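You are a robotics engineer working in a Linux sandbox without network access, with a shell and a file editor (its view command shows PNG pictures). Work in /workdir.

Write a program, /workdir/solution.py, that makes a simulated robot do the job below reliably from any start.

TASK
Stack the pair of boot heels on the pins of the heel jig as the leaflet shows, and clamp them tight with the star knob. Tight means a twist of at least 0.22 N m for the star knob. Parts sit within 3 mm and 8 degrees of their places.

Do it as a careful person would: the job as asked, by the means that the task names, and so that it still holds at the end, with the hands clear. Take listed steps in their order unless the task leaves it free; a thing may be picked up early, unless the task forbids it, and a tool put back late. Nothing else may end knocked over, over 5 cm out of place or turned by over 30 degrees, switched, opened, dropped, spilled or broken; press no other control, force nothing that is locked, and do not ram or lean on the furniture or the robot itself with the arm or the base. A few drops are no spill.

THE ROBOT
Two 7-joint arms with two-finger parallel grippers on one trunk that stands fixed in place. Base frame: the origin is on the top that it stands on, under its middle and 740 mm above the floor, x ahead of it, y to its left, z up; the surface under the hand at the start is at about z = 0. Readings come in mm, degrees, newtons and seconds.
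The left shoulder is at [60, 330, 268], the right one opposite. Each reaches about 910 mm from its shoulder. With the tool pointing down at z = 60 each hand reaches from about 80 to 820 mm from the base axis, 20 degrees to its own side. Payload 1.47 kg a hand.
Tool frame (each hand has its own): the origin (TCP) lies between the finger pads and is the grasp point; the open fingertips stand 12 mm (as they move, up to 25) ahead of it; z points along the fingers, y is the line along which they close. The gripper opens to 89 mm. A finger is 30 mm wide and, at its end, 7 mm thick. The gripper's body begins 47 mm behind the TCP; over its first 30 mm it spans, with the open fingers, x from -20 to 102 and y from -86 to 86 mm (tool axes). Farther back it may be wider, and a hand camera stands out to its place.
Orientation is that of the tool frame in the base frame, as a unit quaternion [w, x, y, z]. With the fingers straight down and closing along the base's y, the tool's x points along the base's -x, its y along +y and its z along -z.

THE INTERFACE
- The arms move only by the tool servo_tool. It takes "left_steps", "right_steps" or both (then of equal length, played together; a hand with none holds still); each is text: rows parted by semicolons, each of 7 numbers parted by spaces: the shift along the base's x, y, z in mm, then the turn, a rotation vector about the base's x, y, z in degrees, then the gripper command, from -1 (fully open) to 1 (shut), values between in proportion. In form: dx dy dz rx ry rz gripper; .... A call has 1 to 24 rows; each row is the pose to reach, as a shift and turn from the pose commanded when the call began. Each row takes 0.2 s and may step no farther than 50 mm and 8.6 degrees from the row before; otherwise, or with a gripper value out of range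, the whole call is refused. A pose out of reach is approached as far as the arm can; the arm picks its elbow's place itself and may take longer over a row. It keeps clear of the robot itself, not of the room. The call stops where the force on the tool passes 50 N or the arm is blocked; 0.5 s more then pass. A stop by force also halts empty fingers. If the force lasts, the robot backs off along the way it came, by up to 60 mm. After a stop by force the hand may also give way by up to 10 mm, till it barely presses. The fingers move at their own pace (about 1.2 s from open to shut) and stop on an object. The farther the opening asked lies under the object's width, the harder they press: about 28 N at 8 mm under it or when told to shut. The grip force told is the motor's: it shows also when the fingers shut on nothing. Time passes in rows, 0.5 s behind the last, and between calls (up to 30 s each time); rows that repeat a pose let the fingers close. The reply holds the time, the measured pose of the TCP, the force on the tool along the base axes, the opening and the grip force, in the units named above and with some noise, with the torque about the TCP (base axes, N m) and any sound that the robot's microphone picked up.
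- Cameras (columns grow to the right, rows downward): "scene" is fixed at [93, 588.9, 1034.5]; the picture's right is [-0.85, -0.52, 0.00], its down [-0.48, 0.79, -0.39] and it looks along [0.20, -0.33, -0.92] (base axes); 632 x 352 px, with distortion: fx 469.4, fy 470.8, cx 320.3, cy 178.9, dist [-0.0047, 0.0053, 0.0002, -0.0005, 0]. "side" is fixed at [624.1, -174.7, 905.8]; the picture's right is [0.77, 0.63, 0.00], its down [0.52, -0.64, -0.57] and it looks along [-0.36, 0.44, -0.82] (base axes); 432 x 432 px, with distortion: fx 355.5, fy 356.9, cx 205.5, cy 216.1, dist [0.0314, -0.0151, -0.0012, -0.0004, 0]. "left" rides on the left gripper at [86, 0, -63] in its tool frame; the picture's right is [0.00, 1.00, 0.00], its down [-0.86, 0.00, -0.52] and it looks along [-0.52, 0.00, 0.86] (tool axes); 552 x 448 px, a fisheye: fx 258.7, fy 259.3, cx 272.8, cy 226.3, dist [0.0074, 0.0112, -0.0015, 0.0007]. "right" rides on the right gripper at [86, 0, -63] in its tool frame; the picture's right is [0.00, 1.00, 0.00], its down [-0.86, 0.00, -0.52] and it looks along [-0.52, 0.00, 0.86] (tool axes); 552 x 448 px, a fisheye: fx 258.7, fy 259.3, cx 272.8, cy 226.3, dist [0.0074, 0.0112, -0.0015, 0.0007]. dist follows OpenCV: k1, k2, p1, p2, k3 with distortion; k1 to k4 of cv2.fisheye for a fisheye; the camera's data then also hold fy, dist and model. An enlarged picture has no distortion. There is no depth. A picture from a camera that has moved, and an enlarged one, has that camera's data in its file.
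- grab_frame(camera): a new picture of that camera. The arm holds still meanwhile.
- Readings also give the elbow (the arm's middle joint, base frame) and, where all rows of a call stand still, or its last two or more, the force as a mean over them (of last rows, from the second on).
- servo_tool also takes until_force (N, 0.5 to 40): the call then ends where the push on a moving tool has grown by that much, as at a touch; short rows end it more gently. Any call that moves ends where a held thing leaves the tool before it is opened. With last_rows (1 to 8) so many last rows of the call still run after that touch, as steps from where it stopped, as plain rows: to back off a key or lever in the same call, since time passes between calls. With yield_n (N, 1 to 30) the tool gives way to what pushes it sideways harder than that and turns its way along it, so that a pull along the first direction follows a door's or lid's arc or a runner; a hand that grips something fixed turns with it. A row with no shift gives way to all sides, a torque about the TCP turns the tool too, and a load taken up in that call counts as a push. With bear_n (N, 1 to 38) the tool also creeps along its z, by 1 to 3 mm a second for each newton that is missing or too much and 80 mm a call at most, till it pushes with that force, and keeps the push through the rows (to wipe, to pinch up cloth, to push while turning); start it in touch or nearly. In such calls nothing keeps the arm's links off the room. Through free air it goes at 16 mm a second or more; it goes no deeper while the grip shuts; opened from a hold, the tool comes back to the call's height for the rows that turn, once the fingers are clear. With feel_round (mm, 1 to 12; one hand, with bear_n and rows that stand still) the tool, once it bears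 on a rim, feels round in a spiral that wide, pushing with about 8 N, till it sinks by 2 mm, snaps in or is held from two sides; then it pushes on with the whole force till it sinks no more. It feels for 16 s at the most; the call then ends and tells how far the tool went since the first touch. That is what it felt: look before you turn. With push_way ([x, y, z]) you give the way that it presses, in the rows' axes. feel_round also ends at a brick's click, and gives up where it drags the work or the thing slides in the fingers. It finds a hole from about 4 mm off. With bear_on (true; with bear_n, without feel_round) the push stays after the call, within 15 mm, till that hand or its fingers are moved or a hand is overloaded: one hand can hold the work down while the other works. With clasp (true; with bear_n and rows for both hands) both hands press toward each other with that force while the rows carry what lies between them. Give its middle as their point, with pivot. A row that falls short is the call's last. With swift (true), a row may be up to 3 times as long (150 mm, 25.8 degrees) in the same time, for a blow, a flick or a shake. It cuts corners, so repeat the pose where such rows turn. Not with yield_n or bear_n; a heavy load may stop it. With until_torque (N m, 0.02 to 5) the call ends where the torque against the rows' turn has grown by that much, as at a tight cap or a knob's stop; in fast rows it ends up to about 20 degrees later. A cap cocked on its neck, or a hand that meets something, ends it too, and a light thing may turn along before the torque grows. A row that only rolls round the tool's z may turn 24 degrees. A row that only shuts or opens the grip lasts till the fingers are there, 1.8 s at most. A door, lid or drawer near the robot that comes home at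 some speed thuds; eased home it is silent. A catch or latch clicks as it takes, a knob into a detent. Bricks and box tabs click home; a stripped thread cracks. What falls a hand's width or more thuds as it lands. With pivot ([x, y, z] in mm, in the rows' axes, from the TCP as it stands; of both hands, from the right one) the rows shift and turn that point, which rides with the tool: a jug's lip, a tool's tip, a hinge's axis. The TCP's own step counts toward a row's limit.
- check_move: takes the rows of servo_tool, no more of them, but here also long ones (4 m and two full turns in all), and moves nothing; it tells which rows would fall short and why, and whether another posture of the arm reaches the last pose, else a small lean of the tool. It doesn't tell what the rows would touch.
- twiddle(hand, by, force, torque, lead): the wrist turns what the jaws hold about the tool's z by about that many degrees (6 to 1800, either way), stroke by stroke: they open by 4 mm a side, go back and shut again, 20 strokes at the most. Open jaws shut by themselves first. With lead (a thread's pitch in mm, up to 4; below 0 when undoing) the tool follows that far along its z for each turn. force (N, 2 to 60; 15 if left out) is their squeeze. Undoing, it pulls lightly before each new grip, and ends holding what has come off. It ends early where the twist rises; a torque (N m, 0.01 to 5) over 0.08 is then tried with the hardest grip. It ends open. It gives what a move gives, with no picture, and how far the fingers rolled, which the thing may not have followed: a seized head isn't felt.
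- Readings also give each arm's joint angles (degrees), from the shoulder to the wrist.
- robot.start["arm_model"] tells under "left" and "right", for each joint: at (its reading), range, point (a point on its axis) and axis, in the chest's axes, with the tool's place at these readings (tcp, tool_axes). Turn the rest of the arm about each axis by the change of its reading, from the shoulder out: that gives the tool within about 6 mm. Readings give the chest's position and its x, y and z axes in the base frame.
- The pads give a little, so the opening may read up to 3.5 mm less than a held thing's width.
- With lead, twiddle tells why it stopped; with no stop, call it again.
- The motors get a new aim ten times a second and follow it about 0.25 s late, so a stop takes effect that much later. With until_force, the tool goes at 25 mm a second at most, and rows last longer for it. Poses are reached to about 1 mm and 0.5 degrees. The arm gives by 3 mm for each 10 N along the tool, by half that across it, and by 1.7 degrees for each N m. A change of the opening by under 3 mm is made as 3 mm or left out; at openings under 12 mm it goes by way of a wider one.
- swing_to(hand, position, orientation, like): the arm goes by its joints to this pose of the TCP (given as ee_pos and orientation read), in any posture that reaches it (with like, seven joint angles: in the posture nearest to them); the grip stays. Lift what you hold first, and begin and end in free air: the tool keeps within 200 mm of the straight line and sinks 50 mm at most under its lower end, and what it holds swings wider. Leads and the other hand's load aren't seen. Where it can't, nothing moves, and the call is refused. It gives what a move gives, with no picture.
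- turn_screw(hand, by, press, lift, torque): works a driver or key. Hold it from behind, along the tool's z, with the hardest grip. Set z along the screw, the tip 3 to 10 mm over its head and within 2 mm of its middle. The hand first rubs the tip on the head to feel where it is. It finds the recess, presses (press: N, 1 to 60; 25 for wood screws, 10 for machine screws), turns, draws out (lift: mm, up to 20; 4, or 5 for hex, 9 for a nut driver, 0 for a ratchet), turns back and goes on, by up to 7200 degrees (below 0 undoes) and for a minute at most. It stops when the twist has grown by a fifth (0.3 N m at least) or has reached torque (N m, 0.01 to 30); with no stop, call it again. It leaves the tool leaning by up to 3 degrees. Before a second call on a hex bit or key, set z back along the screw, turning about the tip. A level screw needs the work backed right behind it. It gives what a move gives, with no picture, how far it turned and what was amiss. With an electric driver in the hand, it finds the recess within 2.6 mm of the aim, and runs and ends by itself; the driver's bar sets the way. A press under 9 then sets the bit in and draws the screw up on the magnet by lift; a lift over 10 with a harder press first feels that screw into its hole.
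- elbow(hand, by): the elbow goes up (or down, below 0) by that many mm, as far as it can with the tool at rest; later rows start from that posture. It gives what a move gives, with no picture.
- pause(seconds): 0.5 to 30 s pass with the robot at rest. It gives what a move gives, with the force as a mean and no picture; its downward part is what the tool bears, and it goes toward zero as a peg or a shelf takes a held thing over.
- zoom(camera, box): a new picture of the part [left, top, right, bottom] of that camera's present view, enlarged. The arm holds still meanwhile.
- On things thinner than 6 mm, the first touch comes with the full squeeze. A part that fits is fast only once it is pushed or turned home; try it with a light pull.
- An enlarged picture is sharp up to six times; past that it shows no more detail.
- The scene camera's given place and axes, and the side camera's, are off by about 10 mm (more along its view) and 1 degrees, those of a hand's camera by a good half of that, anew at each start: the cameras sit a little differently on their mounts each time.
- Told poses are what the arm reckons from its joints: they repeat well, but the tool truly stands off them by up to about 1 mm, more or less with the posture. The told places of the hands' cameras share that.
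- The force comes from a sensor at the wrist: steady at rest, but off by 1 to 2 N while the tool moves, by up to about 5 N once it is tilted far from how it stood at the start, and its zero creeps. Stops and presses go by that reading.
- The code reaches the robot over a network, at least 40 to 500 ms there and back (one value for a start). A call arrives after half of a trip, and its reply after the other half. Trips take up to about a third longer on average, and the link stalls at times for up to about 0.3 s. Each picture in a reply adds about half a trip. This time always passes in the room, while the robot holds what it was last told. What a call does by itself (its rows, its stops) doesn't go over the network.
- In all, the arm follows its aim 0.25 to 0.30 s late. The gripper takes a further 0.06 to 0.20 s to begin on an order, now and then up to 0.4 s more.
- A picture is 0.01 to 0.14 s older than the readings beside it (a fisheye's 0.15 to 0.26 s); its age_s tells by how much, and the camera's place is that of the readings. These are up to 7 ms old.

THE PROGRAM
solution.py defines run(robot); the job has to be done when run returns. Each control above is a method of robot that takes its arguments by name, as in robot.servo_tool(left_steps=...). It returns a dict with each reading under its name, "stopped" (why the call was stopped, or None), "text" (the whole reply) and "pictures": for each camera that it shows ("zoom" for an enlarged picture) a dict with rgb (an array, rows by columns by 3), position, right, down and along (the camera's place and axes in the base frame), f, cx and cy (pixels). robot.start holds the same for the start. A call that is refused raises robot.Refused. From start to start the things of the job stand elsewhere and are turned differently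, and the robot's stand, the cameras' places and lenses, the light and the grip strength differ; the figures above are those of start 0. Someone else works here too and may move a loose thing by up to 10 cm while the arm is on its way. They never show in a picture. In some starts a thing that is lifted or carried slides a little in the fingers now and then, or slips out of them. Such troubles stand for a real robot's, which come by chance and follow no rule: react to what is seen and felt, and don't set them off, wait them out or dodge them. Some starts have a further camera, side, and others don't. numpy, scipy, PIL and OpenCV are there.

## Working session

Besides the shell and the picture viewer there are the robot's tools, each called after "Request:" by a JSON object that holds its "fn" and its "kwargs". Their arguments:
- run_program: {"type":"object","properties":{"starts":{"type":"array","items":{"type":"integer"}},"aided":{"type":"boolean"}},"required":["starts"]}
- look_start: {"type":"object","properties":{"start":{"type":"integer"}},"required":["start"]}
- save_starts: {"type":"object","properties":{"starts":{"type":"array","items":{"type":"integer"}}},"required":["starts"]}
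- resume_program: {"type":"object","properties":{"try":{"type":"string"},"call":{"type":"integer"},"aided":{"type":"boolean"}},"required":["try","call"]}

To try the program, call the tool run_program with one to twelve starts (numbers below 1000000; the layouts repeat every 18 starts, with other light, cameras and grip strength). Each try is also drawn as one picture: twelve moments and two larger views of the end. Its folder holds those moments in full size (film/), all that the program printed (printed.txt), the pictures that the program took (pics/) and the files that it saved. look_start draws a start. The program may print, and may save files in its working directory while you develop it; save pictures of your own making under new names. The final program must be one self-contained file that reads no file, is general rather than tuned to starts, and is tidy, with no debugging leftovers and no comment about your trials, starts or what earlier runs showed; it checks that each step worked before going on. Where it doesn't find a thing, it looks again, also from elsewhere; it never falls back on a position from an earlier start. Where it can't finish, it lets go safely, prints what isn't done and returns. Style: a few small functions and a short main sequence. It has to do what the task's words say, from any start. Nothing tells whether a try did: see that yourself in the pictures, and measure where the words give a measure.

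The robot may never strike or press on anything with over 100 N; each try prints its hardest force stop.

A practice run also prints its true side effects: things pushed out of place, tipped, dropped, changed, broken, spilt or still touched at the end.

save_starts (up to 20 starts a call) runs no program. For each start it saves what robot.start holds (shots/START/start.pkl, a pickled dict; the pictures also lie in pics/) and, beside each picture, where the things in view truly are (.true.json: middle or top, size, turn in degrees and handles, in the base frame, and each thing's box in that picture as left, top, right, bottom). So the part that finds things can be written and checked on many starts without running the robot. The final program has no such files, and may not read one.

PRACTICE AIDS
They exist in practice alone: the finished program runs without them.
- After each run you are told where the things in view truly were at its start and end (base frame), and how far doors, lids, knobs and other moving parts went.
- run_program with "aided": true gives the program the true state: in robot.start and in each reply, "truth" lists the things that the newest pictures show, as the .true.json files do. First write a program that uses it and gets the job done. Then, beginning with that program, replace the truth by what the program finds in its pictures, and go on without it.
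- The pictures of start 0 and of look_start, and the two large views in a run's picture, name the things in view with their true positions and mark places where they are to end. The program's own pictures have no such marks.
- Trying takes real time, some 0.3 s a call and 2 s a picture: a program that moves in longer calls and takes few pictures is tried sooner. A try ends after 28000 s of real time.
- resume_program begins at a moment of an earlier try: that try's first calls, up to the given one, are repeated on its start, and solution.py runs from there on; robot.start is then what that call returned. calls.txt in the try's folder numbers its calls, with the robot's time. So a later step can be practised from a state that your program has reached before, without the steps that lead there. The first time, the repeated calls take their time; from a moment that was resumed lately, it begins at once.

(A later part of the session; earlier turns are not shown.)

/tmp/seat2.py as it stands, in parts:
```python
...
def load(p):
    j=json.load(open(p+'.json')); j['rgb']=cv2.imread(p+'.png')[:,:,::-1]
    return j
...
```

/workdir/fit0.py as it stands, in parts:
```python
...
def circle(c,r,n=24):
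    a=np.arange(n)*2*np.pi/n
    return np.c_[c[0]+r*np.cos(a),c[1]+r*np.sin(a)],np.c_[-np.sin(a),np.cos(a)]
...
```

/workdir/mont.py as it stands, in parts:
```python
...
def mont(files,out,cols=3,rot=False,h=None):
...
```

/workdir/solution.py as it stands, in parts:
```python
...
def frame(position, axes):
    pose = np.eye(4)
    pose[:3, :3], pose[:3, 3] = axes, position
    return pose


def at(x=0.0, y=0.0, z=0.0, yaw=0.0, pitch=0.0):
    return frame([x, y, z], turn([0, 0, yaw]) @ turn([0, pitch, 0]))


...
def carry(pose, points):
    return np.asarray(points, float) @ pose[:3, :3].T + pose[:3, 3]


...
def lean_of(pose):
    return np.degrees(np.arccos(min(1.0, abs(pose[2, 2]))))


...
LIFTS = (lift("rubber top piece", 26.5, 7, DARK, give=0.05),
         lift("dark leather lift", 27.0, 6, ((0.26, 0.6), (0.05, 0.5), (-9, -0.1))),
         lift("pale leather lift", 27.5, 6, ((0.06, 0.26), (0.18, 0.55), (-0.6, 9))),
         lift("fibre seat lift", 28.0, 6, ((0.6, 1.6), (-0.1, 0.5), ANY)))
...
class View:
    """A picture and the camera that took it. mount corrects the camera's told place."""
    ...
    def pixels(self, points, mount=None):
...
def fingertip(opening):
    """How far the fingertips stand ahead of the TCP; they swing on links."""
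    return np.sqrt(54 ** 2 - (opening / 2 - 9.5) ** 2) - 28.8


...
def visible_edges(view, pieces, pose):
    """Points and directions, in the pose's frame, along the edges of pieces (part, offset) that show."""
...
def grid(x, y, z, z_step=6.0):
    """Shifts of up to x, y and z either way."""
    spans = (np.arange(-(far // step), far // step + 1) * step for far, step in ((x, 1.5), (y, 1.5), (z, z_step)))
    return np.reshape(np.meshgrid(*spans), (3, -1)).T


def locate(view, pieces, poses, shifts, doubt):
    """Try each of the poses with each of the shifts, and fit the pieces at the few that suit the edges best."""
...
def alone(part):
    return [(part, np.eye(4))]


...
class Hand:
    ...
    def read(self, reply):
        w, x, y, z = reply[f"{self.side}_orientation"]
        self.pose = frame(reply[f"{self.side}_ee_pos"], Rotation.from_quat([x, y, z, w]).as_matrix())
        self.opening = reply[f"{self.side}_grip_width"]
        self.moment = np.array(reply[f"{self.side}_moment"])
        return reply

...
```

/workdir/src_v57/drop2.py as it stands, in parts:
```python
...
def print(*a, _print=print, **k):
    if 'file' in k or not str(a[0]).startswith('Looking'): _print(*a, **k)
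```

```bash
cd /workdir; sed -n 760,1090p solution.py
```

```text
        tipped = locate(view, alone(part), poses, shifts, (4, 4, 5, 6, 6, 6))
        tipped = fit(view, alone(part), tipped.pose, (4, 4, 5, 6, 6, 6))
        seen = tipped if tipped.score > max(seen.score + 0.1, 0.65) else seen
    if seen.score < 0.62:
        raise Trouble(f"the {part.name} is not where it was seen")
    return seen.pose if lean_of(seen.pose) > 4 else levelled(seen.pose, seen.pose[2, 3])


# ---------------------------------------------------------------- choosing a grip

Plan = namedtuple("Plan", "cost hand width hold seat")    # hold: the tool's pose in the part's frame


def holds(part, grip):
    """The tool's poses on the part for this grip: every heading that suits it, upright or tilted.

    The spacer is so low that tilted fingertips take it towards their lower corners."""
    for heading, tilt in product(grip.heading + np.arange(0, 360, min(part.symmetry, 180)), grip.tilts):
        aside = np.clip(0.4 * tilt, -15, 15) if part is SPACER else 0
        z = part.grip_z + (15 - abs(aside)) * np.sin(np.radians(tilt))
        yield pointing_down(grip.x, 0, z, heading, tilt) @ at(x=-aside, z=-fingertip(grip.width))


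def clears_stud(tool, width):
    """Whether the fingers, at this pose in the jig's frame, can let go without touching the stud."""
    stud = carry(np.linalg.inv(tool), [[0, 0, z] for z in np.linspace(JIG_TOP, STUD_TOP, 12)])
    boxes = np.array(finger_boxes(width + 6, margin=0))
    outside = np.maximum(boxes.min(1) - stud[:, None], stud[:, None] - boxes.max(1)).clip(0)
    return np.linalg.norm(outside, axis=-1).min() > 4.5


def crowding(seen, part, width, hold):
    """The share of the room beside the part, where the fingers go, that shows edges of other things."""
    view = seen.view
    edges = np.linalg.norm(edge_field(view.image, 1.0), axis=2)
    outline = view.pixels(extent(alone(part), seen.pose, 5))
    cv2.fillConvexPoly(edges, cv2.convexHull(outline.round().astype(np.int32)), 0)
    room = [[x, side * (width / 2 + y), 5] for x in range(-18, 19, 3) for y in range(0, 25, 3) for side in (-1, 1)]
    return (sample(edges, view.pixels(carry(seen.pose @ levelled(hold, 0), room))) > 0.5).mean()


def hazards(bench, tool, width):
    """What speaks against a pose of the tool: the stud, the leaflet, which leans back, the columns, past failures."""
    if carry(tool, CAMERA)[:, 2].min() < 35 or not clears_stud(np.linalg.inv(bench.jig) @ tool, width):
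        return np.inf
    corners = carry(tool, np.vstack([*finger_boxes(width + 12, margin=0), CAMERA, WRIST]))
    cost = max(0, (corners[:, 0] - 0.55 * corners[:, 2]).max() - bench.jig[0, 3] - 150)
    cost += sum(max(0, 235 - hand.radius(tool @ at(*WRIST))) for hand in bench.hands)
    alike = [abs(wrap(yaw_of(tool) - yaw_of(other), 180)) < 20 and apart(tool, other) < 18 for other in bench.failed]
    return cost + 150 * sum(alike)


def drawbacks(bench, part, seen, grip, hold):
    """What speaks against a hold: hazards, tilt, and things that lie close by."""
    tool = seen.pose @ hold
    cost = hazards(bench, tool, grip.width)
    cost += 100 * (grip != part.grips[0]) + (lean_of(hold) + lean_of(tool)) * (0.5 if part in LIFTS else 1.5)
    return cost + (20 * (abs(yaw_of(hold)) > 135) if part in LIFTS else 200 * crowding(seen, part, grip.width, hold))


def plans(bench, part, seen, seat):
    """All the ways to bring the part to its seat."""
    found = []
    for grip, hold in ((grip, hold) for grip in part.grips for hold in holds(part, grip)):
        tool, cost = seen.pose @ hold, drawbacks(bench, part, seen, grip, hold)
        seats = [seat @ at(yaw=yaw) for yaw in np.arange(0, 360, part.symmetry)]
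        seats = [pose for pose in seats if clears_stud(pose @ hold, grip.width)]
        for hand in bench.hands:
            usable = [pose for pose in seats if hand.reaches(bench.jig @ pose @ hold)]
            if usable and cost < np.inf and hand.reaches(tool) and hand.reaches(hand.raised(tool)):
                best = min(usable, key=lambda pose: abs(hand.roll(bench.jig @ pose @ hold)))
                roll = abs(hand.roll(tool)) + abs(hand.roll(bench.jig @ best @ hold))
                found.append(Plan(cost + roll / 60 + 19 * (hand.side == "left"), hand, grip.width, hold, best))
    return found


def fallen_holds(part, pose):
    """The width to grip and the tool's poses that take a fallen part, with the camera on the side of its top."""
    if pose[2, 2] < -0.7:    # the knob on its back: by its hub, to be tipped over any two of its lobes
        width, point = np.ptp(HUB.rim[:, 0]), carry(pose, [0, 0, 6])
        ways = product(yaw_of(pose) + np.arange(30, 390, 60), [26])
    else:
        width, point = np.ptp(part.rim[:, 0]), carry(pose, [0, 0, part.height - part.wall / 2]) - [0, 0, 6]
        ways = product([np.degrees(np.arctan2(pose[1, 2], pose[0, 2]))], [0, -20])
    return width, [pointing_down(*point, heading, tilt) @ at(z=-fingertip(width)) for heading, tilt in ways]


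def turning_plans(bench, part, pose):
    """All the ways to turn a fallen part towards upright and set it down where it came from."""
    (width, takings), home, found = fallen_holds(part, pose), bench.homes.get(part, pose), []
    for hand, taking, heading in product(bench.hands, takings, range(0, 360, 45)):
        putting = pointing_down(*home[:2, 3], 8, heading, -54) @ at(z=-fingertip(width))
        cost = sum(hazards(bench, tool, width) + abs(hand.roll(tool)) / 20 for tool in (taking, putting))
        cost += lean_of(taking) + max(0, 170 - carry(putting, WRIST)[0]) + 19 * (hand.side == "left")
        if cost < np.inf and all(hand.reaches(at(z=up) @ tool) for tool in (taking, putting) for up in (0, 90)):
            hold = np.linalg.inv(pose) @ taking
            found.append(Plan(cost, hand, width, hold, np.linalg.inv(bench.jig) @ putting @ np.linalg.inv(hold)))
    return found


def choose(bench, part, pose, options):
    """The best of the plans that the arm can follow; its hand is then at work, open and above the part."""
    for plan in sorted(options, key=lambda plan: plan.cost):
        take(bench, plan.hand)
        if abs(plan.hand.opening - plan.width - 12) > 2:
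            plan.hand.set_opening(plan.width + 12)
        if plan.hand.can_get_to(pose @ plan.hold):
            plan.hand.travel(pose @ plan.hold)
            return plan
    bench.rejected.append(pose)
    raise Trouble(f"the {part.name} is out of reach")


# ---------------------------------------------------------------- taking and placing

def grasp(part, pose, plan):
    """Close the fingers on the part; gives its pose in the tool's frame.

    The fingertips move ahead as they shut, so the hand feels for the ground below its hold and draws back."""
    hand, hold = plan.hand, plan.hold
    rise = part.height + 10 + fingertip(plan.width) - hold[2, 3]
    above = hold @ at(z=rise / hold[2, 2])    # drawn back along the fingers
    hand.go(hand.raised(pose @ above))
    if hand.feel(pose @ above, force=6) > 3:
        raise Trouble(f"something is in the way above the {part.name}")
    pose = examine(hand, part, pose, 3)
    hand.go(pose @ above, within=0.6)
    if hand.feel(pose @ at(z=-3) @ hold, force=5) + part.grip_z > part.height - 1:
        raise Trouble(f"something is in the way beside the {part.name}")
    hand.go(at(*3 * pose[:3, 2]) @ hand.pose)
    hand.set_opening(0)
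    hand.source = hand.pose
    if abs(hand.opening - plan.width) > 4:
        raise Trouble(f"the fingers missed the {part.name}")
    return np.linalg.inv(hand.pose) @ pose


def turn_up(bench, part, pose):
    """Take a fallen part, turn it towards upright as far as the hand can lean, and set it down again."""
    plan = choose(bench, part, pose, turning_plans(bench, part, pose))
    hand, taking, putting = plan.hand, pose @ plan.hold, bench.jig @ plan.seat @ plan.hold
    bench.failed.append(taking)
    if hand.feel(taking, force=5) > 6:
        raise Trouble(f"something is in the way beside the {part.name}")
    hand.set_opening(0)
    hand.source = hand.pose
    if hand.opening < plan.width / 2:
        raise Trouble(f"the fingers missed the {part.name}")
    bench.failed[-1] = putting
    hand.travel(putting)
    if hand.feel(putting, force=4) > 35:
        raise Trouble(f"the {part.name} could not be set down")
    let_go(hand)
    bench.failed.clear()
    bench.rejected.clear()


def fetch(bench, part, seat):
    """Find the part and take it; gives the plan and the part's pose in the tool's frame."""
    seen = find(bench, part, seat)
    if has_fallen(seen.pose):
        turn_up(bench, part, seen.pose)
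        raise Trouble(f"the {part.name} had fallen over")
    for reach in (12, 6):    # a part that turns out to lie tipped needs a second plan
        plan = choose(bench, part, seen.pose, plans(bench, part, seen, seat))
        bench.rejected.append(seen.pose)
        seen = seen._replace(pose=examine(plan.hand, part, seen.pose, reach))
        bench.rejected.pop()
        if lean_of(seen.pose) < 1:
            break
    bench.failed.append(seen.pose @ plan.hold)
    held = grasp(part, seen.pose, plan)
    bench.failed.pop()
    bench.homes.setdefault(part, seen.pose)
    return plan, held


def let_go(hand):
    if hand.grip == 1:
        hand.set_opening(hand.opening + 7)
    hand.go(hand.raised(hand.pose))


def put_back(hand):
    """Set down what the hand still holds where it took it, and get clear."""
    hand.read(hand.robot.pause(seconds=1.5))
    if hand.grip == 1 and hand.opening > 3 and gap(hand.pose, hand.source) > 3:
        with suppress(Trouble):
            hand.travel(hand.source)
            hand.feel(hand.source, force=8)
    with suppress(Trouble):
        let_go(hand)


def look_in_hand(hand, part, held):
    """The part's pose in the tool's frame: it may have slid, and rubber is narrower in the grip."""
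    view, tips = hand.look(extent(alone(part), hand.pose @ held, 12)), at(z=fingertip(hand.opening) - 6)
    doubt = (3, 3, 3, 4, 4, 2, *part.give * held[1, :2])
    poses = [hand.pose @ tips @ at(pitch=pitch) @ np.linalg.inv(tips) @ held for pitch in range(-12, 13, 3)]
    slid = locate(view, alone(part), poses, grid(9, 0, 7.5, 1.5) @ hand.pose[:3, :3].T, doubt)
    seen = best_first([fit(view, alone(part), hand.pose @ held, doubt), slid])[0]
    if seen.score < 0.5:
        raise Trouble(f"the {part.name} does not show between the fingers")
    return np.linalg.inv(hand.pose) @ seen.pose


def sight_jig(bench, hand):
    """The jig's pose as the camera sees it from here, which takes the arm's own error out."""
    pieces = bench.uppermost()
    seen = fit(hand.look(extent(pieces, hand.jig, 6)), pieces, hand.jig, (2, 2, 2, 0.3, 0.3, 1))
    return levelled(seen.pose, seen.pose[2, 3]) if seen.score > 0.5 else hand.jig


def lowered(hand, held, pose):
    """The tool's pose that sets the part down at pose, or as low as the fingertips allow."""
    tool = pose @ np.linalg.inv(held)
    tips = carry(tool, [[x, 0, fingertip(hand.opening)] for x in (-15, 15)])[:, 2].min()
    return at(z=max(0, pose[2, 3] + 0.6 - tips)) @ tool


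def thread_on(bench, hand, part, held, seat):
    """Lower the part over the pins or the stud, down to its seat."""
    entry = PIN_TOP if part in LIFTS else STUD_TOP
    caught = PIN_TOP + 4 if part is PLATE else entry - 3
    over = hand.jig @ seat @ np.linalg.inv(held)
    hand.travel(next((at(x) @ over for x in (-90, 90) if part is PLATE and hand.reaches(at(x) @ over)), over))
    jig = sight_jig(bench, hand)
    hand.travel(over)
    for _ in range(3):
        hand.go(jig @ at_height(seat, entry + 12) @ np.linalg.inv(held))
        held = look_in_hand(hand, part, held)
        if not clears_stud(seat @ np.linalg.inv(held), hand.opening):
            raise Trouble(f"the {part.name} has slid in the fingers")
        hand.go(jig @ at_height(seat, entry + 3) @ np.linalg.inv(held), within=0.3)
        hand.feel(lowered(hand, held, jig @ seat), force=8)
        if (np.linalg.inv(jig) @ hand.pose @ held)[2, 3] > caught and hand.opening > 3:
            hand.play([hand.pose] * 2, bear_n=8, feel_round=4, push_way=[0, 0, -1])
        if (np.linalg.inv(jig) @ hand.pose @ held)[2, 3] < caught:
            return
    raise Trouble(f"the {part.name} does not go down")


def is_seated(part, plan):
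    """Whether the part shows in its seat, from where the hand let go or else from a second place."""
    hand, pose = plan.hand, plan.hand.jig @ plan.seat
    for viewpoint in (pose @ plan.hold, hand.jig @ pointing_down(-20, plan.seat[1, 3], 150, 0)):
        hand.travel(viewpoint)
        view = hand.look(extent(alone(part), pose, 8))
        seen = fit(view, alone(part), pose, (1, 1, 1, 0.5, 0.5, 2, *part.give * plan.hold[:2, 1]))
        in_place = apart(seen.pose, pose) < 2.5 and abs(seen.pose[2, 3] - pose[2, 3]) < 3
        itself = has_colour(view, part, seen.pose, table_colour(hand.first_view))    # and not the layer below
        if seen.score > 0.5 and in_place and itself and stands_out(view, part, seen.pose):
            return True
    return False


def stack(bench, part, seat):
    """Bring the part to its seat; after a mishap, look for it anew. Gives the plan that did it."""
    bench.rejected, bench.failed, bench.mishaps, plan = [], [], [], None
    for _ in range(16):
        try:
            plan, held = fetch(bench, part, seat)
            thread_on(bench, plan.hand, part, held, plan.seat)
            let_go(plan.hand)
        except Missing:
            raise
        except Trouble as trouble:
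            print(f"Looking again: {trouble}.")
            bench.mishaps.append(bench.at_work.pose)
            put_back(bench.at_work)
        if plan and plan.hand is bench.at_work and is_seated(part, plan):
            bench.placed.append((part, plan.seat))
            return plan
        bench.views.clear()
    raise Trouble(f"the {part.name} could not be put in its place")


# ---------------------------------------------------------------- clamping

def tighten(hand):
    """Turn the knob on in small steps till it resists enough; tells whether it does."""
    unloaded, twists = hand.moment[2], []
    hand.set_opening(0)
    while len(twists) < 5 or np.median(twists[-5:]) < TIGHT and len(twists) < 25:
        hand.play([hand.pose @ at(yaw=1.5)] * 3, until_torque=0.8)
        twists.append(hand.moment[2] - unloaded)
    hand.set_opening(hand.opening + 20)
    return np.median(twists[-5:]) >= TIGHT


def clamp(plan):
    """Screw the knob, which sits on the stud, down onto the spacer till it is tight."""
    hand, grip = plan.hand, KNOB.grips[0]._replace(tilts=[0])
    yaw = yaw_of(examine(hand, KNOB, hand.jig @ plan.seat, 3)) - yaw_of(hand.jig)
    knob = hand.jig @ at(z=plan.seat[2, 3], yaw=yaw)
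    hold = min(holds(KNOB, grip), key=lambda hold: abs(hand.roll(knob @ hold)))
    hand.set_opening(grip.width + 20)
    hand.travel(knob @ hold)
    hand.feel(knob @ hold, force=6)
    for _ in range(7):
        reply = hand.read(hand.robot.twiddle(hand=hand.side, by=1800, lead=PITCH, torque=TIGHT))
        if reply["stopped"] and tighten(hand):
            break
    else:
        raise Trouble("the star knob did not come tight")
    yaw = yaw_of(np.linalg.inv(hand.jig) @ hand.pose @ np.linalg.inv(hold))
    let_go(hand)
    if not is_seated(KNOB, plan._replace(hold=hold, seat=at(z=SPACER_TOP, yaw=yaw))):
        raise Trouble("the star knob is stiff, but does not show down on the spacer")


def run(robot):
    bench = Bench(robot)
    steps, z = [], JIG_TOP
    for part in LIFTS:
        steps += [(part, at(0, y, z)) for y in HEEL_Y.values()]
        z += part.height
    steps += [(PLATE, at(z=z, yaw=90)), (SPACER, at(z=z + PLATE.height)), (KNOB, at(z=STUD_TOP - LEAD_IN))]
    try:
        find_jig(bench)
        for part, seat in steps:
            plan = stack(bench, part, seat)
        clamp(plan)
        print("Both heels are stacked and clamped tight.")
    except (Trouble, robot.Refused) as trouble:
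        undone = [f"put on the {part.name}" for part, _ in steps[len(bench.placed):]] + ["tighten the star knob"]
        print(f"Stopped: {trouble}. Still to do: {', '.join(undone)}.")
    with suppress(Trouble, robot.Refused):
        put_back(bench.at_work)
        bench.at_work.park()
```

```bash
cd /workdir; cut -c1-150 runs/058_start132/calls.txt | sed -n 100,330p; ls runs/058_start132/pics/*.png | tr '\n' ' ' | sed 's#runs/058_start132/pics/##g'
```

```text
100 141.1 s zoom
101 142.5 s servo_tool
102 143.5 s pause
103 143.6 s zoom
104 144.8 s servo_tool
105 145.8 s servo_tool
106 146.8 s servo_tool
107 147.8 s servo_tool
108 149.6 s servo_tool
109 150.8 s servo_tool
110 152.2 s servo_tool
111 153.3 s pause
112 153.3 s zoom
113 157.6 s servo_tool
114 157.7 s check_move
115 159.3 s swing_to
116 160.3 s pause
117 160.4 s zoom
118 161.7 s servo_tool
119 165.3 s servo_tool
120 166.3 s pause
121 166.4 s zoom
122 167.6 s servo_tool
123 168.6 s servo_tool
124 169.6 s servo_tool
125 170.6 s servo_tool
126 172.4 s servo_tool
127 173.3 s servo_tool
128 175.3 s servo_tool
129 176.7 s servo_tool
130 178.7 s servo_tool
131 179.7 s pause
132 179.8 s zoom
133 181.1 s servo_tool
134 182.1 s pause
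135 182.2 s zoom
136 183.3 s servo_tool
137 184.3 s servo_tool
138 185.3 s servo_tool
139 186.3 s servo_tool
140 188.1 s servo_tool
141 189.3 s servo_tool
142 190.7 s servo_tool
143 191.8 s pause
144 191.8 s zoom
145 195.9 s servo_tool
146 195.9 s check_move
147 198.2 s swing_to
148 199.2 s pause
149 199.3 s zoom
150 200.5 s servo_tool
151 204.1 s servo_tool
152 205.1 s pause
153 205.2 s zoom
154 206.3 s servo_tool
155 207.3 s servo_tool
156 208.3 s servo_tool
157 209.3 s servo_tool
158 211.1 s servo_tool
159 212.1 s servo_tool
160 214.2 s servo_tool
161 215.6 s servo_tool
162 218.2 s servo_tool
163 219.2 s pause
164 219.2 s zoom
165 220.5 s servo_tool
166 221.6 s pause
167 221.6 s zoom
168 222.8 s servo_tool
169 223.8 s servo_tool
170 224.8 s servo_tool
171 225.8 s servo_tool
172 227.4 s servo_tool
173 228.8 s servo_tool
174 230.2 s servo_tool
175 231.2 s pause
176 231.3 s zoom
177 235.8 s servo_tool
178 235.8 s check_move
179 238.0 s swing_to
180 239.1 s pause
181 239.1 s zoom
182 240.3 s servo_tool
183 244.7 s servo_tool
184 245.8 s pause
185 245.8 s zoom
186 247.7 s servo_tool
187 248.7 s servo_tool
188 250.7 s servo_tool
189 252.1 s servo_tool
190 254.7 s servo_tool
191 255.7 s pause
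192 255.8 s zoom
193 257.1 s servo_tool
194 258.1 s pause
195 258.2 s zoom
196 260.4 s pause
197 261.6 s servo_tool
198 264.2 s servo_tool
199 269.4 s servo_tool
200 270.6 s servo_tool
201 272.0 s servo_tool
202 273.4 s swing_to
203 274.5 s pause
204 274.5 s zoom
205 275.9 s swing_to
206 277.0 s pause
207 277.0 s zoom
208 279.4 s swing_to
209 280.8 s servo_tool
210 280.9 s grab_frame
211 282.5 s swing_to
212 282.6 s grab_frame
213 286.9 s swing_to
214 287.0 s grab_frame
215 288.9 s swing_to
216 288.9 s grab_frame
217 291.3 s swing_to
218 291.4 s grab_frame
219 293.6 s swing_to
220 293.6 s grab_frame
221 297.5 s swing_to
222 297.5 s grab_frame
223 301.0 s servo_tool
224 301.0 s check_move
225 303.1 s swing_to
226 304.1 s pause
227 304.2 s zoom
228 305.3 s servo_tool
229 309.7 s servo_tool
230 310.8 s pause
231 310.8 s zoom
232 311.9 s servo_tool
233 313.7 s servo_tool
234 314.7 s servo_tool
235 316.3 s servo_tool
236 317.7 s servo_tool
237 320.3 s servo_tool
238 321.3 s pause
239 321.4 s zoom
240 322.7 s servo_tool
241 323.7 s pause
242 323.8 s zoom
243 326.0 s pause
244 327.1 s servo_tool
245 329.7 s servo_tool
246 334.9 s servo_tool
247 336.3 s servo_tool
248 337.7 s servo_tool
249 339.9 s swing_to
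250 341.0 s pause
251 341.0 s zoom
252 342.4 s swing_to
253 343.4 s pause
254 343.5 s zoom
255 345.8 s swing_to
256 346.7 s servo_tool
257 348.3 s servo_tool
258 348.4 s grab_frame
259 349.4 s servo_tool
260 351.1 s swing_to
261 352.1 s servo_tool
262 352.1 s grab_frame
263 353.1 s servo_tool
264 357.4 s swing_to
265 358.4 s servo_tool
266 358.5 s grab_frame
267 359.5 s servo_tool
268 361.3 s swing_to
269 362.3 s servo_tool
270 362.4 s grab_frame
271 363.4 s servo_tool
272 365.7 s swing_to
273 367.5 s servo_tool
274 367.5 s grab_frame
275 368.6 s servo_tool
276 369.9 s swing_to
277 370.0 s grab_frame
278 373.9 s swing_to
279 374.9 s servo_tool
280 374.9 s grab_frame
281 378.9 s servo_tool
282 379.0 s check_move
283 379.9 s servo_tool
284 381.9 s swing_to
285 382.9 s pause
286 383.0 s zoom
287 384.2 s servo_tool
288 388.6 s servo_tool
289 389.6 s pause
290 389.7 s zoom
291 390.8 s servo_tool
292 391.8 s servo_tool
293 392.8 s servo_tool
294 393.8 s servo_tool
295 395.6 s servo_tool
296 396.6 s servo_tool
297 398.5 s servo_tool
298 399.9 s servo_tool
299 402.3 s servo_tool
300 403.3 s pause
301 403.4 s zoom
302 404.7 s servo_tool
303 405.7 s pause
304 405.8 s zoom
305 408.0 s pause
306 409.2 s servo_tool
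307 411.8 s servo_tool
308 417.0 s servo_tool
309 418.4 s servo_tool
310 419.8 s servo_tool
311 421.4 s swing_to
312 422.4 s pause
313 422.5 s zoom
314 423.8 s swing_to
315 424.9 s pause
316 424.9 s zoom
317 427.3 s swing_to
318 428.7 s servo_tool
319 428.7 s grab_frame
320 430.5 s swing_to
321 430.6 s grab_frame
322 434.9 s swing_to
323 434.9 s grab_frame
324 437.4 s swing_to
325 437.5 s grab_frame
326 439.0 s swing_to
327 439.1 s grab_frame
328 440.6 s swing_to
329 440.7 s grab_frame
330 444.5 s swing_to
000_left.png 000_right.png 000_scene.png 000_side.png 004_right.png 006_right.png 009_right.png 011_right.png 013_right.png 016_right.png 018_right.png 022_zoom.png 025_zoom.png 029_zoom.png 032_zoom.png 036_zoom.png 042_zoom.png 047_zoom.png 057_zoom.png 061_zoom.png 071_zoom.png 077_zoom.png 082_zoom.png 090_zoom.png 094_zoom.png 101_zoom.png 107_zoom.png 112_zoom.png 120_zoom.png 123_zoom.png 133_zoom.png 139_zoom.png 144_zoom.png 156_zoom.png 159_zoom.png 169_zoom.png 175_zoom.png 179_zoom.png 192_zoom.png 195_zoom.png 205_zoom.png 210_zoom.png 215_zoom.png 222_zoom.png 226_zoom.png 236_zoom.png 239_zoom.png 242_right.png 244_right.png 247_right.png 249_right.png 251_right.png 253_right.png 255_right.png 261_zoom.png 265_zoom.png 274_zoom.png 277_zoom.png 287_zoom.png 290_zoom.png 294_right.png 298_right.png 303_right.png 307_right.png 311_right.png 314_right.png 317_right.png 324_zoom.png 328_zoom.png 340_zoom.png 343_zoom.png 353_zoom.png 356_zoom.png 359_right.png 361_right.png 363_right.png 365_right.png 367_right.png 369_right.png 372_right.png 377_zoom.png 381_zoom.png 390_zoom.png 393_zoom.png 402_zoom.png 407_zoom.png 412_zoom.png 419_zoom.png 422_zoom.png 432_zoom.png 438_zoom.png 442_zoom.png 453_zoom.png 456_zoom.png 467_zoom.png 472_zoom.png 476_zoom.png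 486_zoom.png 490_zoom.png 499_zoom.png 505_zoom.png 510_zoom.png 521_zoom.png 524_zoom.png 534_zoom.png 540_zoom.png 543_zoom.png 555_zoom.png 558_zoom.png 569_zoom.png 571_zoom.png 590_zoom.png 
```

```bash
cd /workdir; P=runs/058_start132/pics; python mont.py m132.png 5 20 300 $P/179_zoom.png $P/192_zoom.png $P/195_zoom.png $P/205_zoom.png $P/210_zoom.png $P/215_zoom.png $P/222_zoom.png $P/226_zoom.png $P/236_zoom.png $P/239_zoom.png $P/261_zoom.png $P/265_zoom.png $P/274_zoom.png $P/277_zoom.png $P/287_zoom.png $P/290_zoom.png $P/324_zoom.png $P/328_zoom.png $P/340_zoom.png $P/343_zoom.png; cat mont.py; ls -la m132.png
```

```text
import sys,cv2,numpy as np
def mont(files,out,cols=3,rot=False,h=None):
    ims=[cv2.imread(f) if isinstance(f,str) else f for f in files]
    if rot: ims=[i[::-1,::-1] for i in ims]
    if h: ims=[cv2.resize(i,(int(i.shape[1]*h/i.shape[0]),h),interpolation=cv2.INTER_AREA if h<i.shape[0] else cv2.INTER_CUBIC) for i in ims]
    H=max(i.shape[0] for i in ims);W=max(i.shape[1] for i in ims)
    rows=(len(ims)+cols-1)//cols
    M=np.zeros((rows*H,cols*W,3),np.uint8)
    for k,i in enumerate(ims):
        M[k//cols*H:k//cols*H+i.shape[0],k%cols*W:k%cols*W+i.shape[1]]=i
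        if isinstance(files[k],str): cv2.putText(M,files[k].split('/')[-1][:-4],(k%cols*W+3,k//cols*H+14),0,0.5,(0,255,255),1)
    cv2.imwrite(out,M)
if __name__=='__main__':
    mont(sys.argv[5:],sys.argv[1],int(sys.argv[2]),sys.argv[3]=='r',int(sys.argv[4]) or None)
-rw-r--r-- 1 agent agent 2079792 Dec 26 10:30 m132.png
```

View /workdir/m132.png

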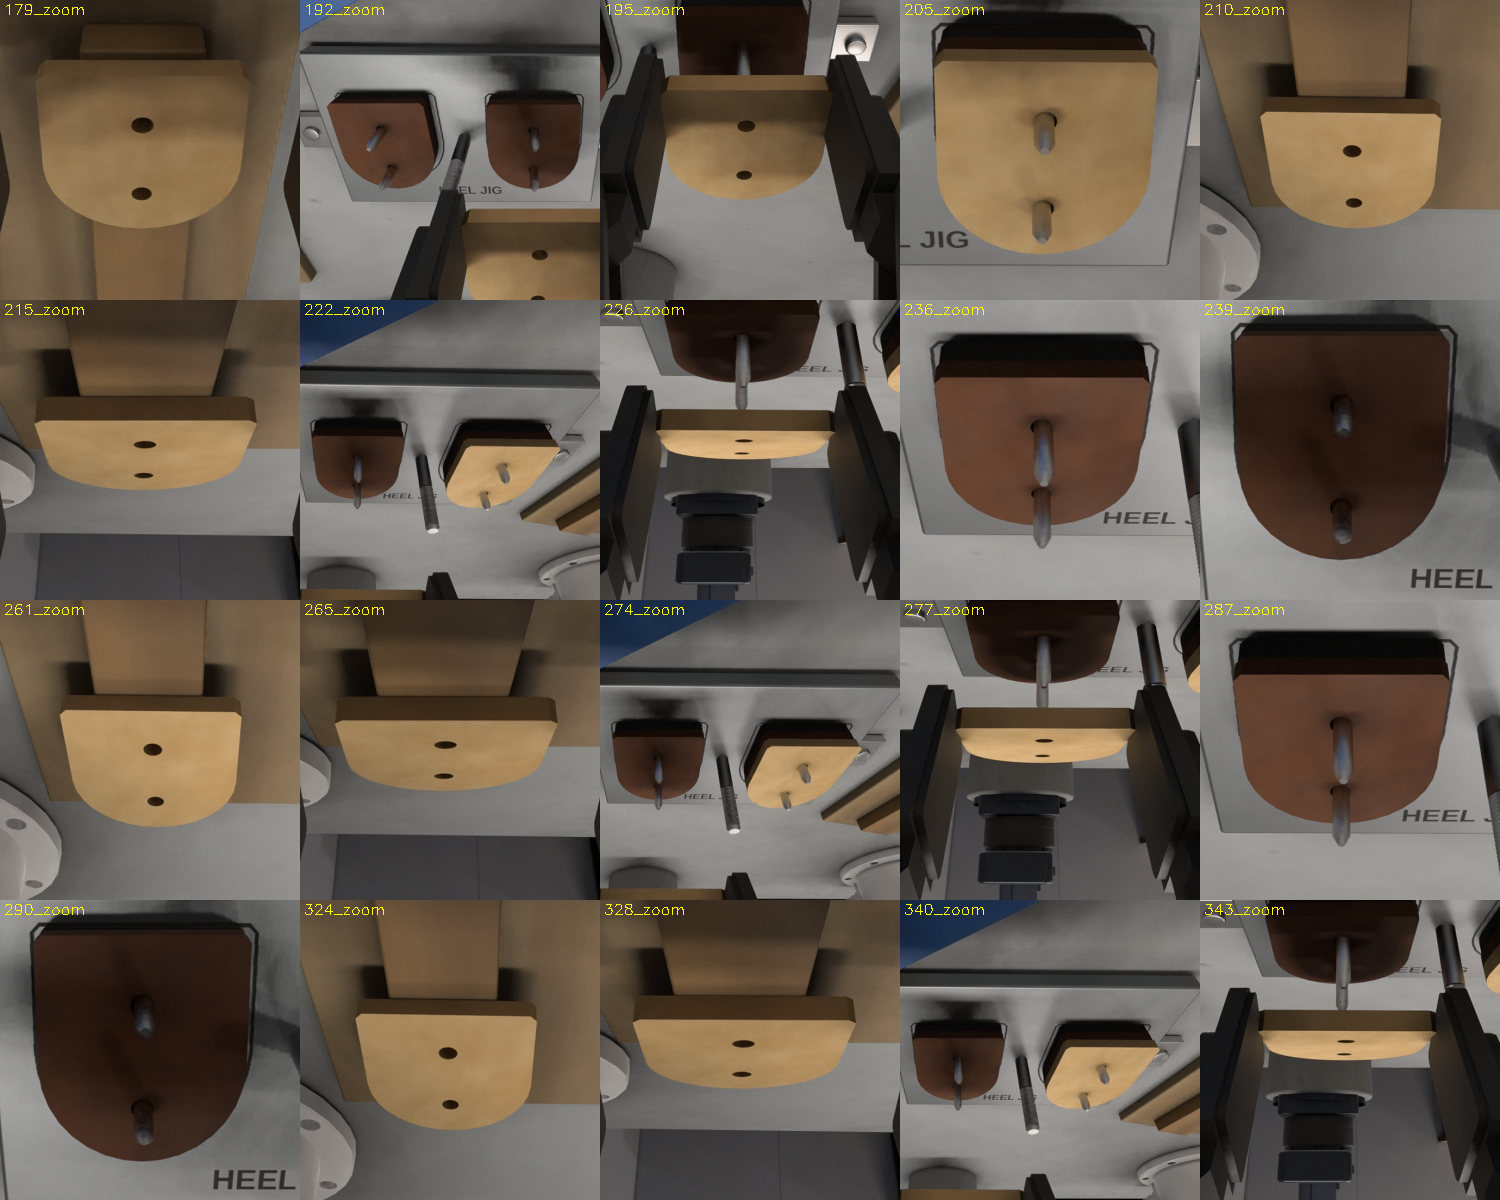

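```bash
cd /workdir; cat runs/058_start132/pics/226_zoom.json; echo; grep -n "edge_on" -B3 -A3 src/*.py | head -40; grep -n "TILTS" src/*.py; ls; cat mk.sh
```

```text
{"position": [406.6, -17.8, 96.2], "right": [0.0021, -1.0, -0.0031], "down": [-0.5435, -0.0037, 0.8395], "along": [-0.8395, -0.0001, -0.5435], "f": 743.2, "cx": 251.1, "cy": 0.6, "age_s": 0.215}
src/p2.py-205-    match = match_edges(view, pieces, posed(step), 1.5)
src/p2.py-206-    met = (abs(misfit(view, posed(step), match)) < 0.4) & match[2].any(1)
src/p2.py-207-    eye = carry(np.linalg.inv(posed(step)), view.eye) - [0, 0, pieces[0][0].height]
src/p2.py:208:    edge_on = abs(eye[2]) < 0.2 * np.linalg.norm(eye)    # any straight line would suit such a pose
src/p2.py:209:    return Sighting(0.0 if edge_on else met.mean(), nudged(pose, step * doubt), view)
src/p2.py-210-
src/p2.py-211-
src/p2.py-212-def grid(x, y, z, z_step=6.0):
src/p1.py:120:TILTS = (0, 6, 12, 17, 21, 26)
src/p1.py:121:Grip = namedtuple("Grip", "width x heading tilts", defaults=(0, 0, TILTS))    # x: where along the part it is taken
src/p1.py:156:              10, 10, 0, 30, ((-0.1, 0.45), (0.2, 2), ANY), (Grip(24, tilts=(*TILTS, -50)),), grip_z=1)
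dbg.txt
e1.py
e2.py
e3.py
e4.py
e5.py
e6.py
e7.py
ed.py
final_v31.py
final_v32.py
final_v37.py
final_v44.py
final_v55.py
final_v57.py
fit0.py
fit_000.jpg
fl.sh
geo.py
kin.py
lib0.py
m132.png
mk.sh
mont.py
pics
resume.txt
runs
shots
slides.py
sm.sh
solution.py
src
src_v23
src_v29
src_v31
src_v37
src_v44
src_v55
src_v57
start0
t1.py
t10.py
t11.py
t12.py
t13.py
t14.py
t15.py
t16.py
t17.py
t2.py
t3.py
t4.py
t5.py
t6.py
t7.py
t8.py
t9.py
v
x3.npy
cd /workdir; cat src/p[1-9].py ${1:+src/$1.py} ${2:+src/$2.py} > solution.py && python -c "import ast;ast.parse(open('solution.py').read())"
```

```bash
cd /workdir; P=runs/058_start135/pics; ls $P/*.png | tr '\n' ' ' | sed "s#$P/##g"; echo; grep -c . runs/058_start135/calls.txt; tail -150 runs/058_start135/calls.txt | awk '{printf "%s:%s ", $1,$4}'
```

```text
000_left.png 000_right.png 000_scene.png 000_side.png 004_right.png 006_right.png 009_right.png 011_right.png 013_right.png 016_right.png 018_right.png 022_zoom.png 025_zoom.png 029_zoom.png 033_zoom.png 037_zoom.png 043_zoom.png 047_zoom.png 055_zoom.png 059_zoom.png 071_zoom.png 076_zoom.png 080_zoom.png 084_zoom.png 087_zoom.png 091_zoom.png 098_zoom.png 103_zoom.png 117_zoom.png 120_zoom.png 130_zoom.png 137_zoom.png 142_zoom.png 154_zoom.png 157_zoom.png 167_zoom.png 173_zoom.png 177_zoom.png 186_zoom.png 190_zoom.png 199_zoom.png 205_zoom.png 209_zoom.png 221_zoom.png 224_zoom.png 234_zoom.png 241_zoom.png 245_zoom.png 254_zoom.png 257_zoom.png 267_zoom.png 273_zoom.png 277_zoom.png 285_zoom.png 288_zoom.png 299_zoom.png 305_zoom.png 309_zoom.png 321_zoom.png 324_zoom.png 335_zoom.png 339_zoom.png 343_zoom.png 355_zoom.png 359_zoom.png 369_zoom.png 374_zoom.png 378_zoom.png 384_right.png 386_right.png 388_right.png 390_right.png 392_right.png 394_right.png 396_right.png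 402_zoom.png 406_zoom.png 417_zoom.png 421_zoom.png 424_right.png 426_right.png 428_right.png 430_right.png 432_right.png 434_right.png 436_right.png 442_zoom.png 445_zoom.png 455_zoom.png 458_zoom.png 470_zoom.png 476_zoom.png 479_zoom.png 489_zoom.png 492_zoom.png 502_zoom.png 504_zoom.png 522_zoom.png 
474
325:servo_tool 326:servo_tool 327:pause 328:zoom 329:servo_tool 330:check_move 331:swing_to 332:pause 333:zoom 334:servo_tool 335:servo_tool 336:pause 337:zoom 338:pause 339:servo_tool 340:swing_to 341:servo_tool 342:grab_frame 343:swing_to 344:grab_frame 345:swing_to 346:grab_frame 347:swing_to 348:grab_frame 349:swing_to 350:grab_frame 351:swing_to 352:grab_frame 353:swing_to 354:grab_frame 355:servo_tool 356:check_move 357:swing_to 358:pause 359:zoom 360:servo_tool 361:servo_tool 362:pause 363:zoom 364:servo_tool 365:servo_tool 366:servo_tool 367:servo_tool 368:servo_tool 369:servo_tool 370:pause 371:servo_tool 372:swing_to 373:pause 374:zoom 375:swing_to 376:pause 377:zoom 378:swing_to 379:servo_tool 380:grab_frame 381:swing_to 382:grab_frame 383:swing_to 384:grab_frame 385:swing_to 386:grab_frame 387:swing_to 388:grab_frame 389:swing_to 390:grab_frame 391:swing_to 392:grab_frame 393:servo_tool 394:check_move 395:swing_to 396:pause 397:zoom 398:servo_tool 399:pause 400:zoom 401:servo_tool 402:servo_tool 403:servo_tool 404:servo_tool 405:servo_tool 406:servo_tool 407:servo_tool 408:servo_tool 409:pause 410:zoom 411:servo_tool 412:pause 413:zoom 414:servo_tool 415:servo_tool 416:servo_tool 417:servo_tool 418:servo_tool 419:servo_tool 420:servo_tool 421:servo_tool 422:servo_tool 423:pause 424:zoom 425:servo_tool 426:check_move 427:swing_to 428:servo_tool 429:pause 430:zoom 431:servo_tool 432:pause 433:zoom 434:servo_tool 435:servo_tool 436:servo_tool 437:servo_tool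 438:servo_tool 439:servo_tool 440:servo_tool 441:pause 442:zoom 443:servo_tool 444:pause 445:zoom 446:servo_tool 447:servo_tool 448:servo_tool 449:servo_tool 450:servo_tool 451:servo_tool 452:servo_tool 453:servo_tool 454:pause 455:zoom 456:pause 457:zoom 458:servo_tool 459:servo_tool 460:twiddle 461:twiddle 462:twiddle 463:servo_tool 464:servo_tool 465:servo_tool 466:servo_tool 467:servo_tool 468:servo_tool 469:servo_tool 470:servo_tool 471:pause 472:zoom 473:pause 474:swing_to 
```

```bash
cd /workdir; P=runs/058_start135/pics; python mont.py m135.png 5 20 300 $P/374_zoom.png $P/378_zoom.png $P/402_zoom.png $P/406_zoom.png $P/417_zoom.png $P/421_zoom.png $P/442_zoom.png $P/445_zoom.png $P/455_zoom.png $P/458_zoom.png $P/470_zoom.png $P/476_zoom.png $P/479_zoom.png $P/489_zoom.png $P/522_zoom.png
cat > e8.py <<'E'
import json, numpy as np, cv2, sys
from PIL import Image
import solution as S
for n in (226,277,343,393):
    p=f'runs/058_start132/pics/{n}_zoom'
    d=json.load(open(p+'.json')); d['rgb']=np.array(Image.open(p+'.png').convert('RGB'))
    print(n, d['position'], d['along'])
E
python e8.py
```

```text
226 [406.6, -17.8, 96.2] [-0.8395, -0.0001, -0.5435]
277 [405.8, -18.5, 96.1] [-0.8371, 0.0052, -0.5471]
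343 [406.3, -17.9, 96.2] [-0.8413, -0.0031, -0.5406]
393 [405.8, -18.1, 94.9] [-0.8427, -0.0006, -0.5384]
```

View /workdir/m135.png

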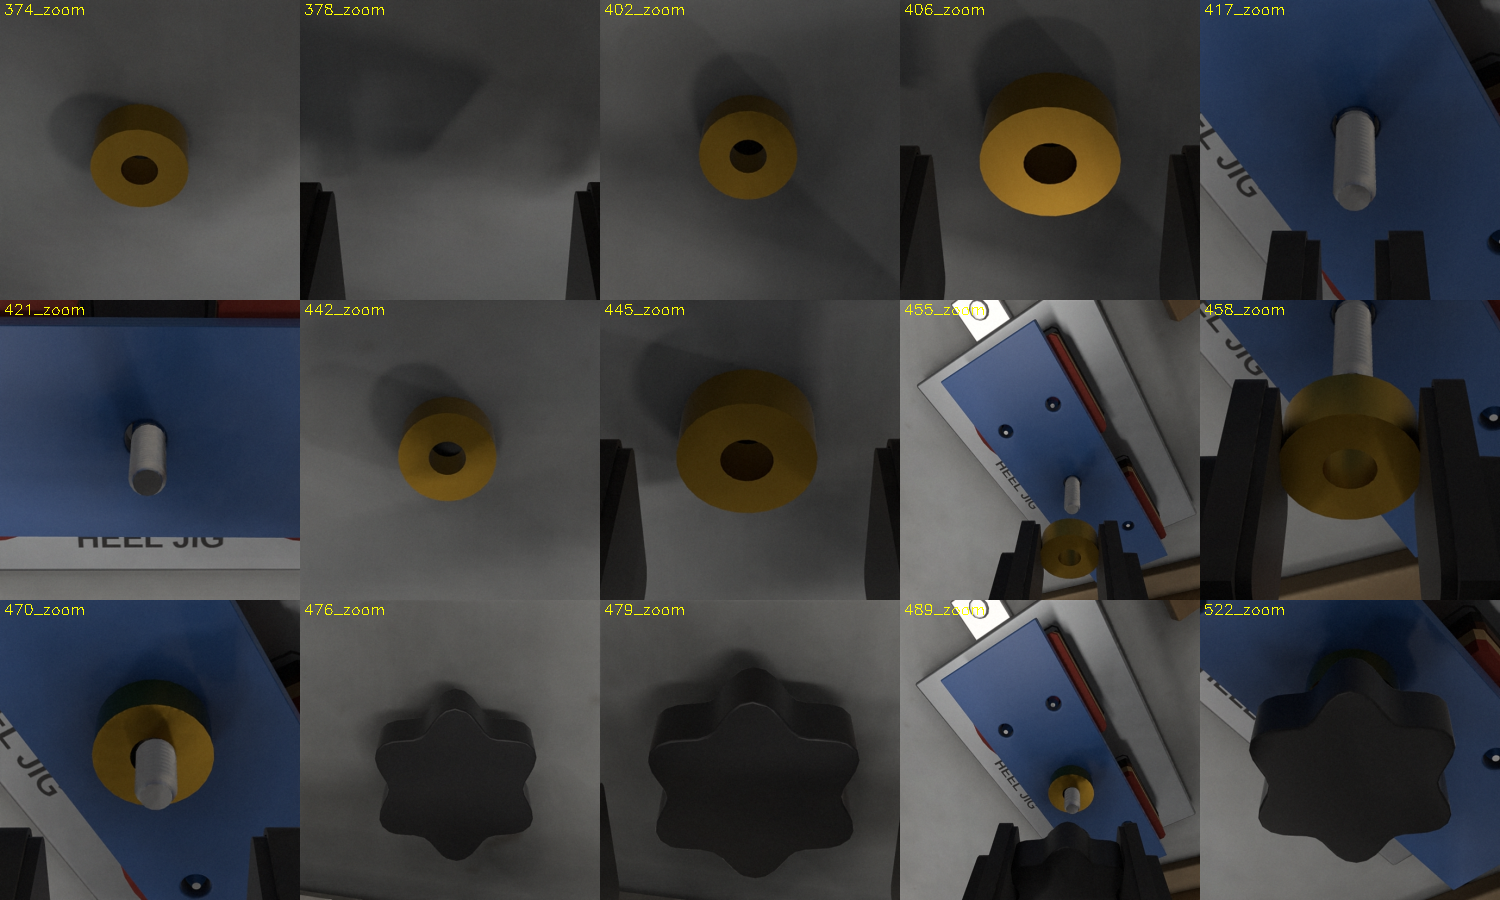

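```bash
cd /workdir; cat > e8.py <<'E'
import json, numpy as np, cv2, sys, re
from PIL import Image
src=open('solution.py').read()
free={}; exec(src.replace("< 0.2 * np.linalg.norm(eye)","< 0.0 * np.linalg.norm(eye)"), free)
class N: pass
S=N(); S.__dict__.update(free)
CAM=S.frame([86,0,-63], np.c_[[0,1,0],[-0.8575,0,-0.5145],[-0.5145,0,0.8575]])
part=S.LIFTS[2]
outs=[]
for n in (226,277,343,393):
    p=f'runs/058_start132/pics/{n:03d}_zoom'
    d=json.load(open(p+'.json')); d['rgb']=np.array(Image.open(p+'.png').convert('RGB'))
    told=S.frame(d['position'], np.c_[d['right'],d['down'],d['along']])
    tool=told@np.linalg.inv(CAM)
    v=S.View(d,np.zeros(6),tool,53.)
    tip=S.carry(tool,[0,0,S.fingertip(53)])
    base=S.at(tip[0]-22.5,tip[1],55)
    poses=[base@S.at(x=22.5)@S.at(pitch=pp)@S.at(x=-22.5) for pp in range(-21,22,3)]
    s=S.locate(v,S.alone(part),poses,S.grid(9,3,9,1.5),(3,3,3,4,4,2))
    eye=S.carry(np.linalg.inv(s.pose),v.eye)-[0,0,6]
    print(n,'tool lean',round(S.lean_of(tool),1),'score',round(s.score,2),'pos',s.pose[:3,3].round(1),'pitch',np.degrees(np.arcsin(-s.pose[2,0])).round(1),'elev',(eye[2]/np.linalg.norm(eye)).round(3))
    im=d['rgb'][...,::-1].copy()
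    pts,_,_=S.visible_edges(v,S.alone(part),s.pose)
    for q in v.pixels(S.carry(s.pose,pts)): cv2.circle(im,tuple(q.round().astype(int)),1,(0,255,0),-1)
    outs.append(im)
import mont; mont.mont(outs,'m132b.png',2,False,500)
E
python e8.py
```

```text
226 tool lean 26.1 score 0.99 pos [257.1 -20.6  48.3] pitch -17.8 elev -0.038
277 tool lean 25.9 score 0.99 pos [257.  -20.8  48.8] pitch -15.4 elev -0.0
343 tool lean 26.3 score 1.0 pos [257.3 -21.3  48.4] pitch -17.8 elev -0.038
393 tool lean 26.5 score 1.0 pos [257.1 -21.   47.8] pitch -15.4 elev -0.0
```

View /workdir/m132b.png

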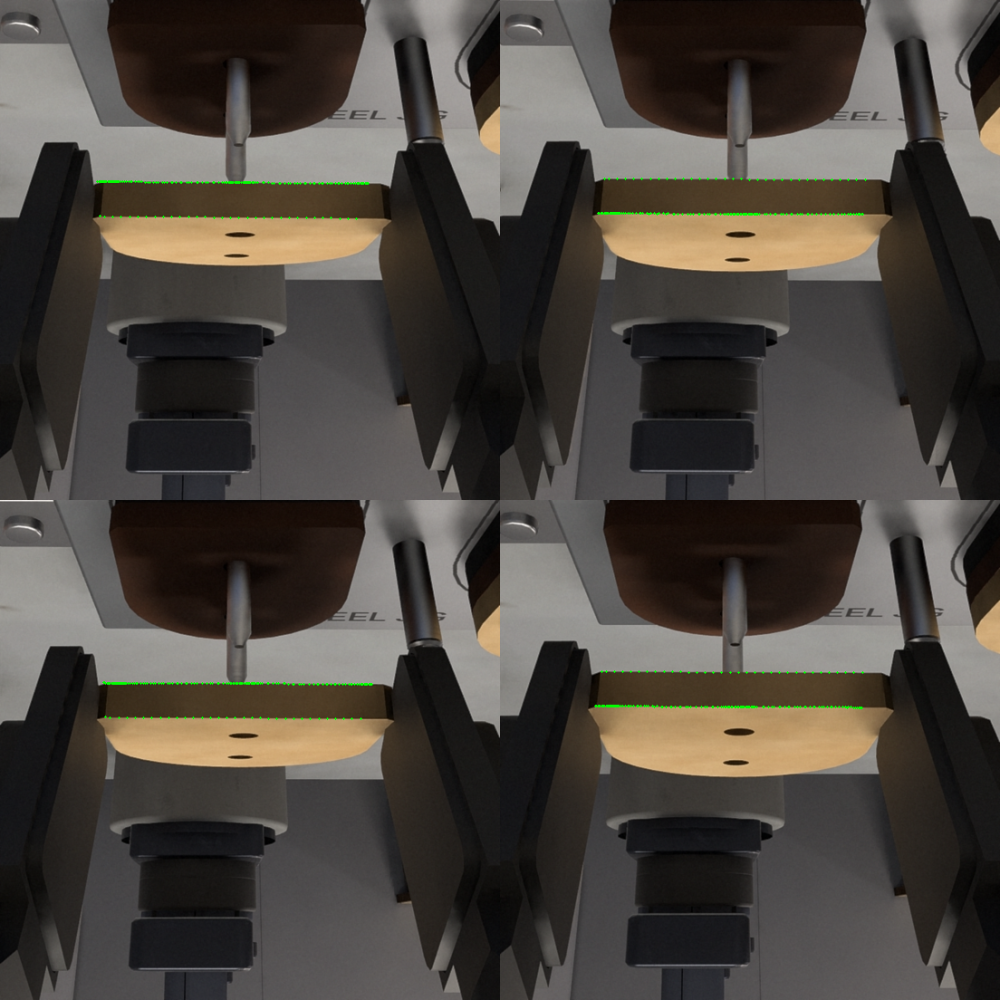

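```bash
cd /workdir; sed -i 's/range(-21,22,3)/range(-4,5,2)/' e8.py; python e8.py; grep -l "" runs/05[78]_*/pics/*_zoom.json | wc -l
cat > e9.py <<'E'
import json, glob, numpy as np
# in-hand pictures with a strongly tilted hand, per start
for r in sorted(glob.glob('runs/05[5-8]_*')):
    L=[]
    for f in sorted(glob.glob(r+'/pics/*_zoom.json')):
        d=json.load(open(f))
        t=np.degrees(np.arccos(-d['along'][2]))-31
        if t>19 and d['position'][2]<112: L.append((f.split('/')[-1][:3],int(round(t)),int(d['position'][2])))
    if L: print(r,L)
E
python e9.py
```

```text
226 tool lean 26.1 score 0.97 pos [257.9 -20.3  56.1] pitch -4.2 elev 0.151
277 tool lean 25.9 score 0.98 pos [258.9 -20.3  56.7] pitch -2.4 elev 0.179
343 tool lean 26.3 score 0.97 pos [258.3 -20.8  56.5] pitch -3.9 elev 0.155
393 tool lean 26.5 score 0.94 pos [260.3 -20.6  57.6] pitch 0.3 elev 0.215
1197
runs/055_start114 [('216', 26, 77), ('228', 26, 96)]
runs/055_start117 [('369', 21, 72)]
runs/055_start118 [('404', 21, 88)]
runs/055_start119 [('433', 21, 70)]
runs/056_start119 [('468', 21, 72), ('502', 26, 63), ('602', 21, 72)]
runs/057_start122 [('220', 26, 78), ('235', 26, 95)]
runs/058_start132 [('215', 26, 77), ('226', 26, 96), ('265', 26, 78), ('277', 26, 96), ('328', 26, 76), ('343', 26, 96), ('381', 26, 77), ('393', 26, 94)]
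runs/058_start135 [('378', 21, 73)]
runs/058_start136 [('414', 21, 88)]
runs/058_start137 [('382', 21, 71)]
```

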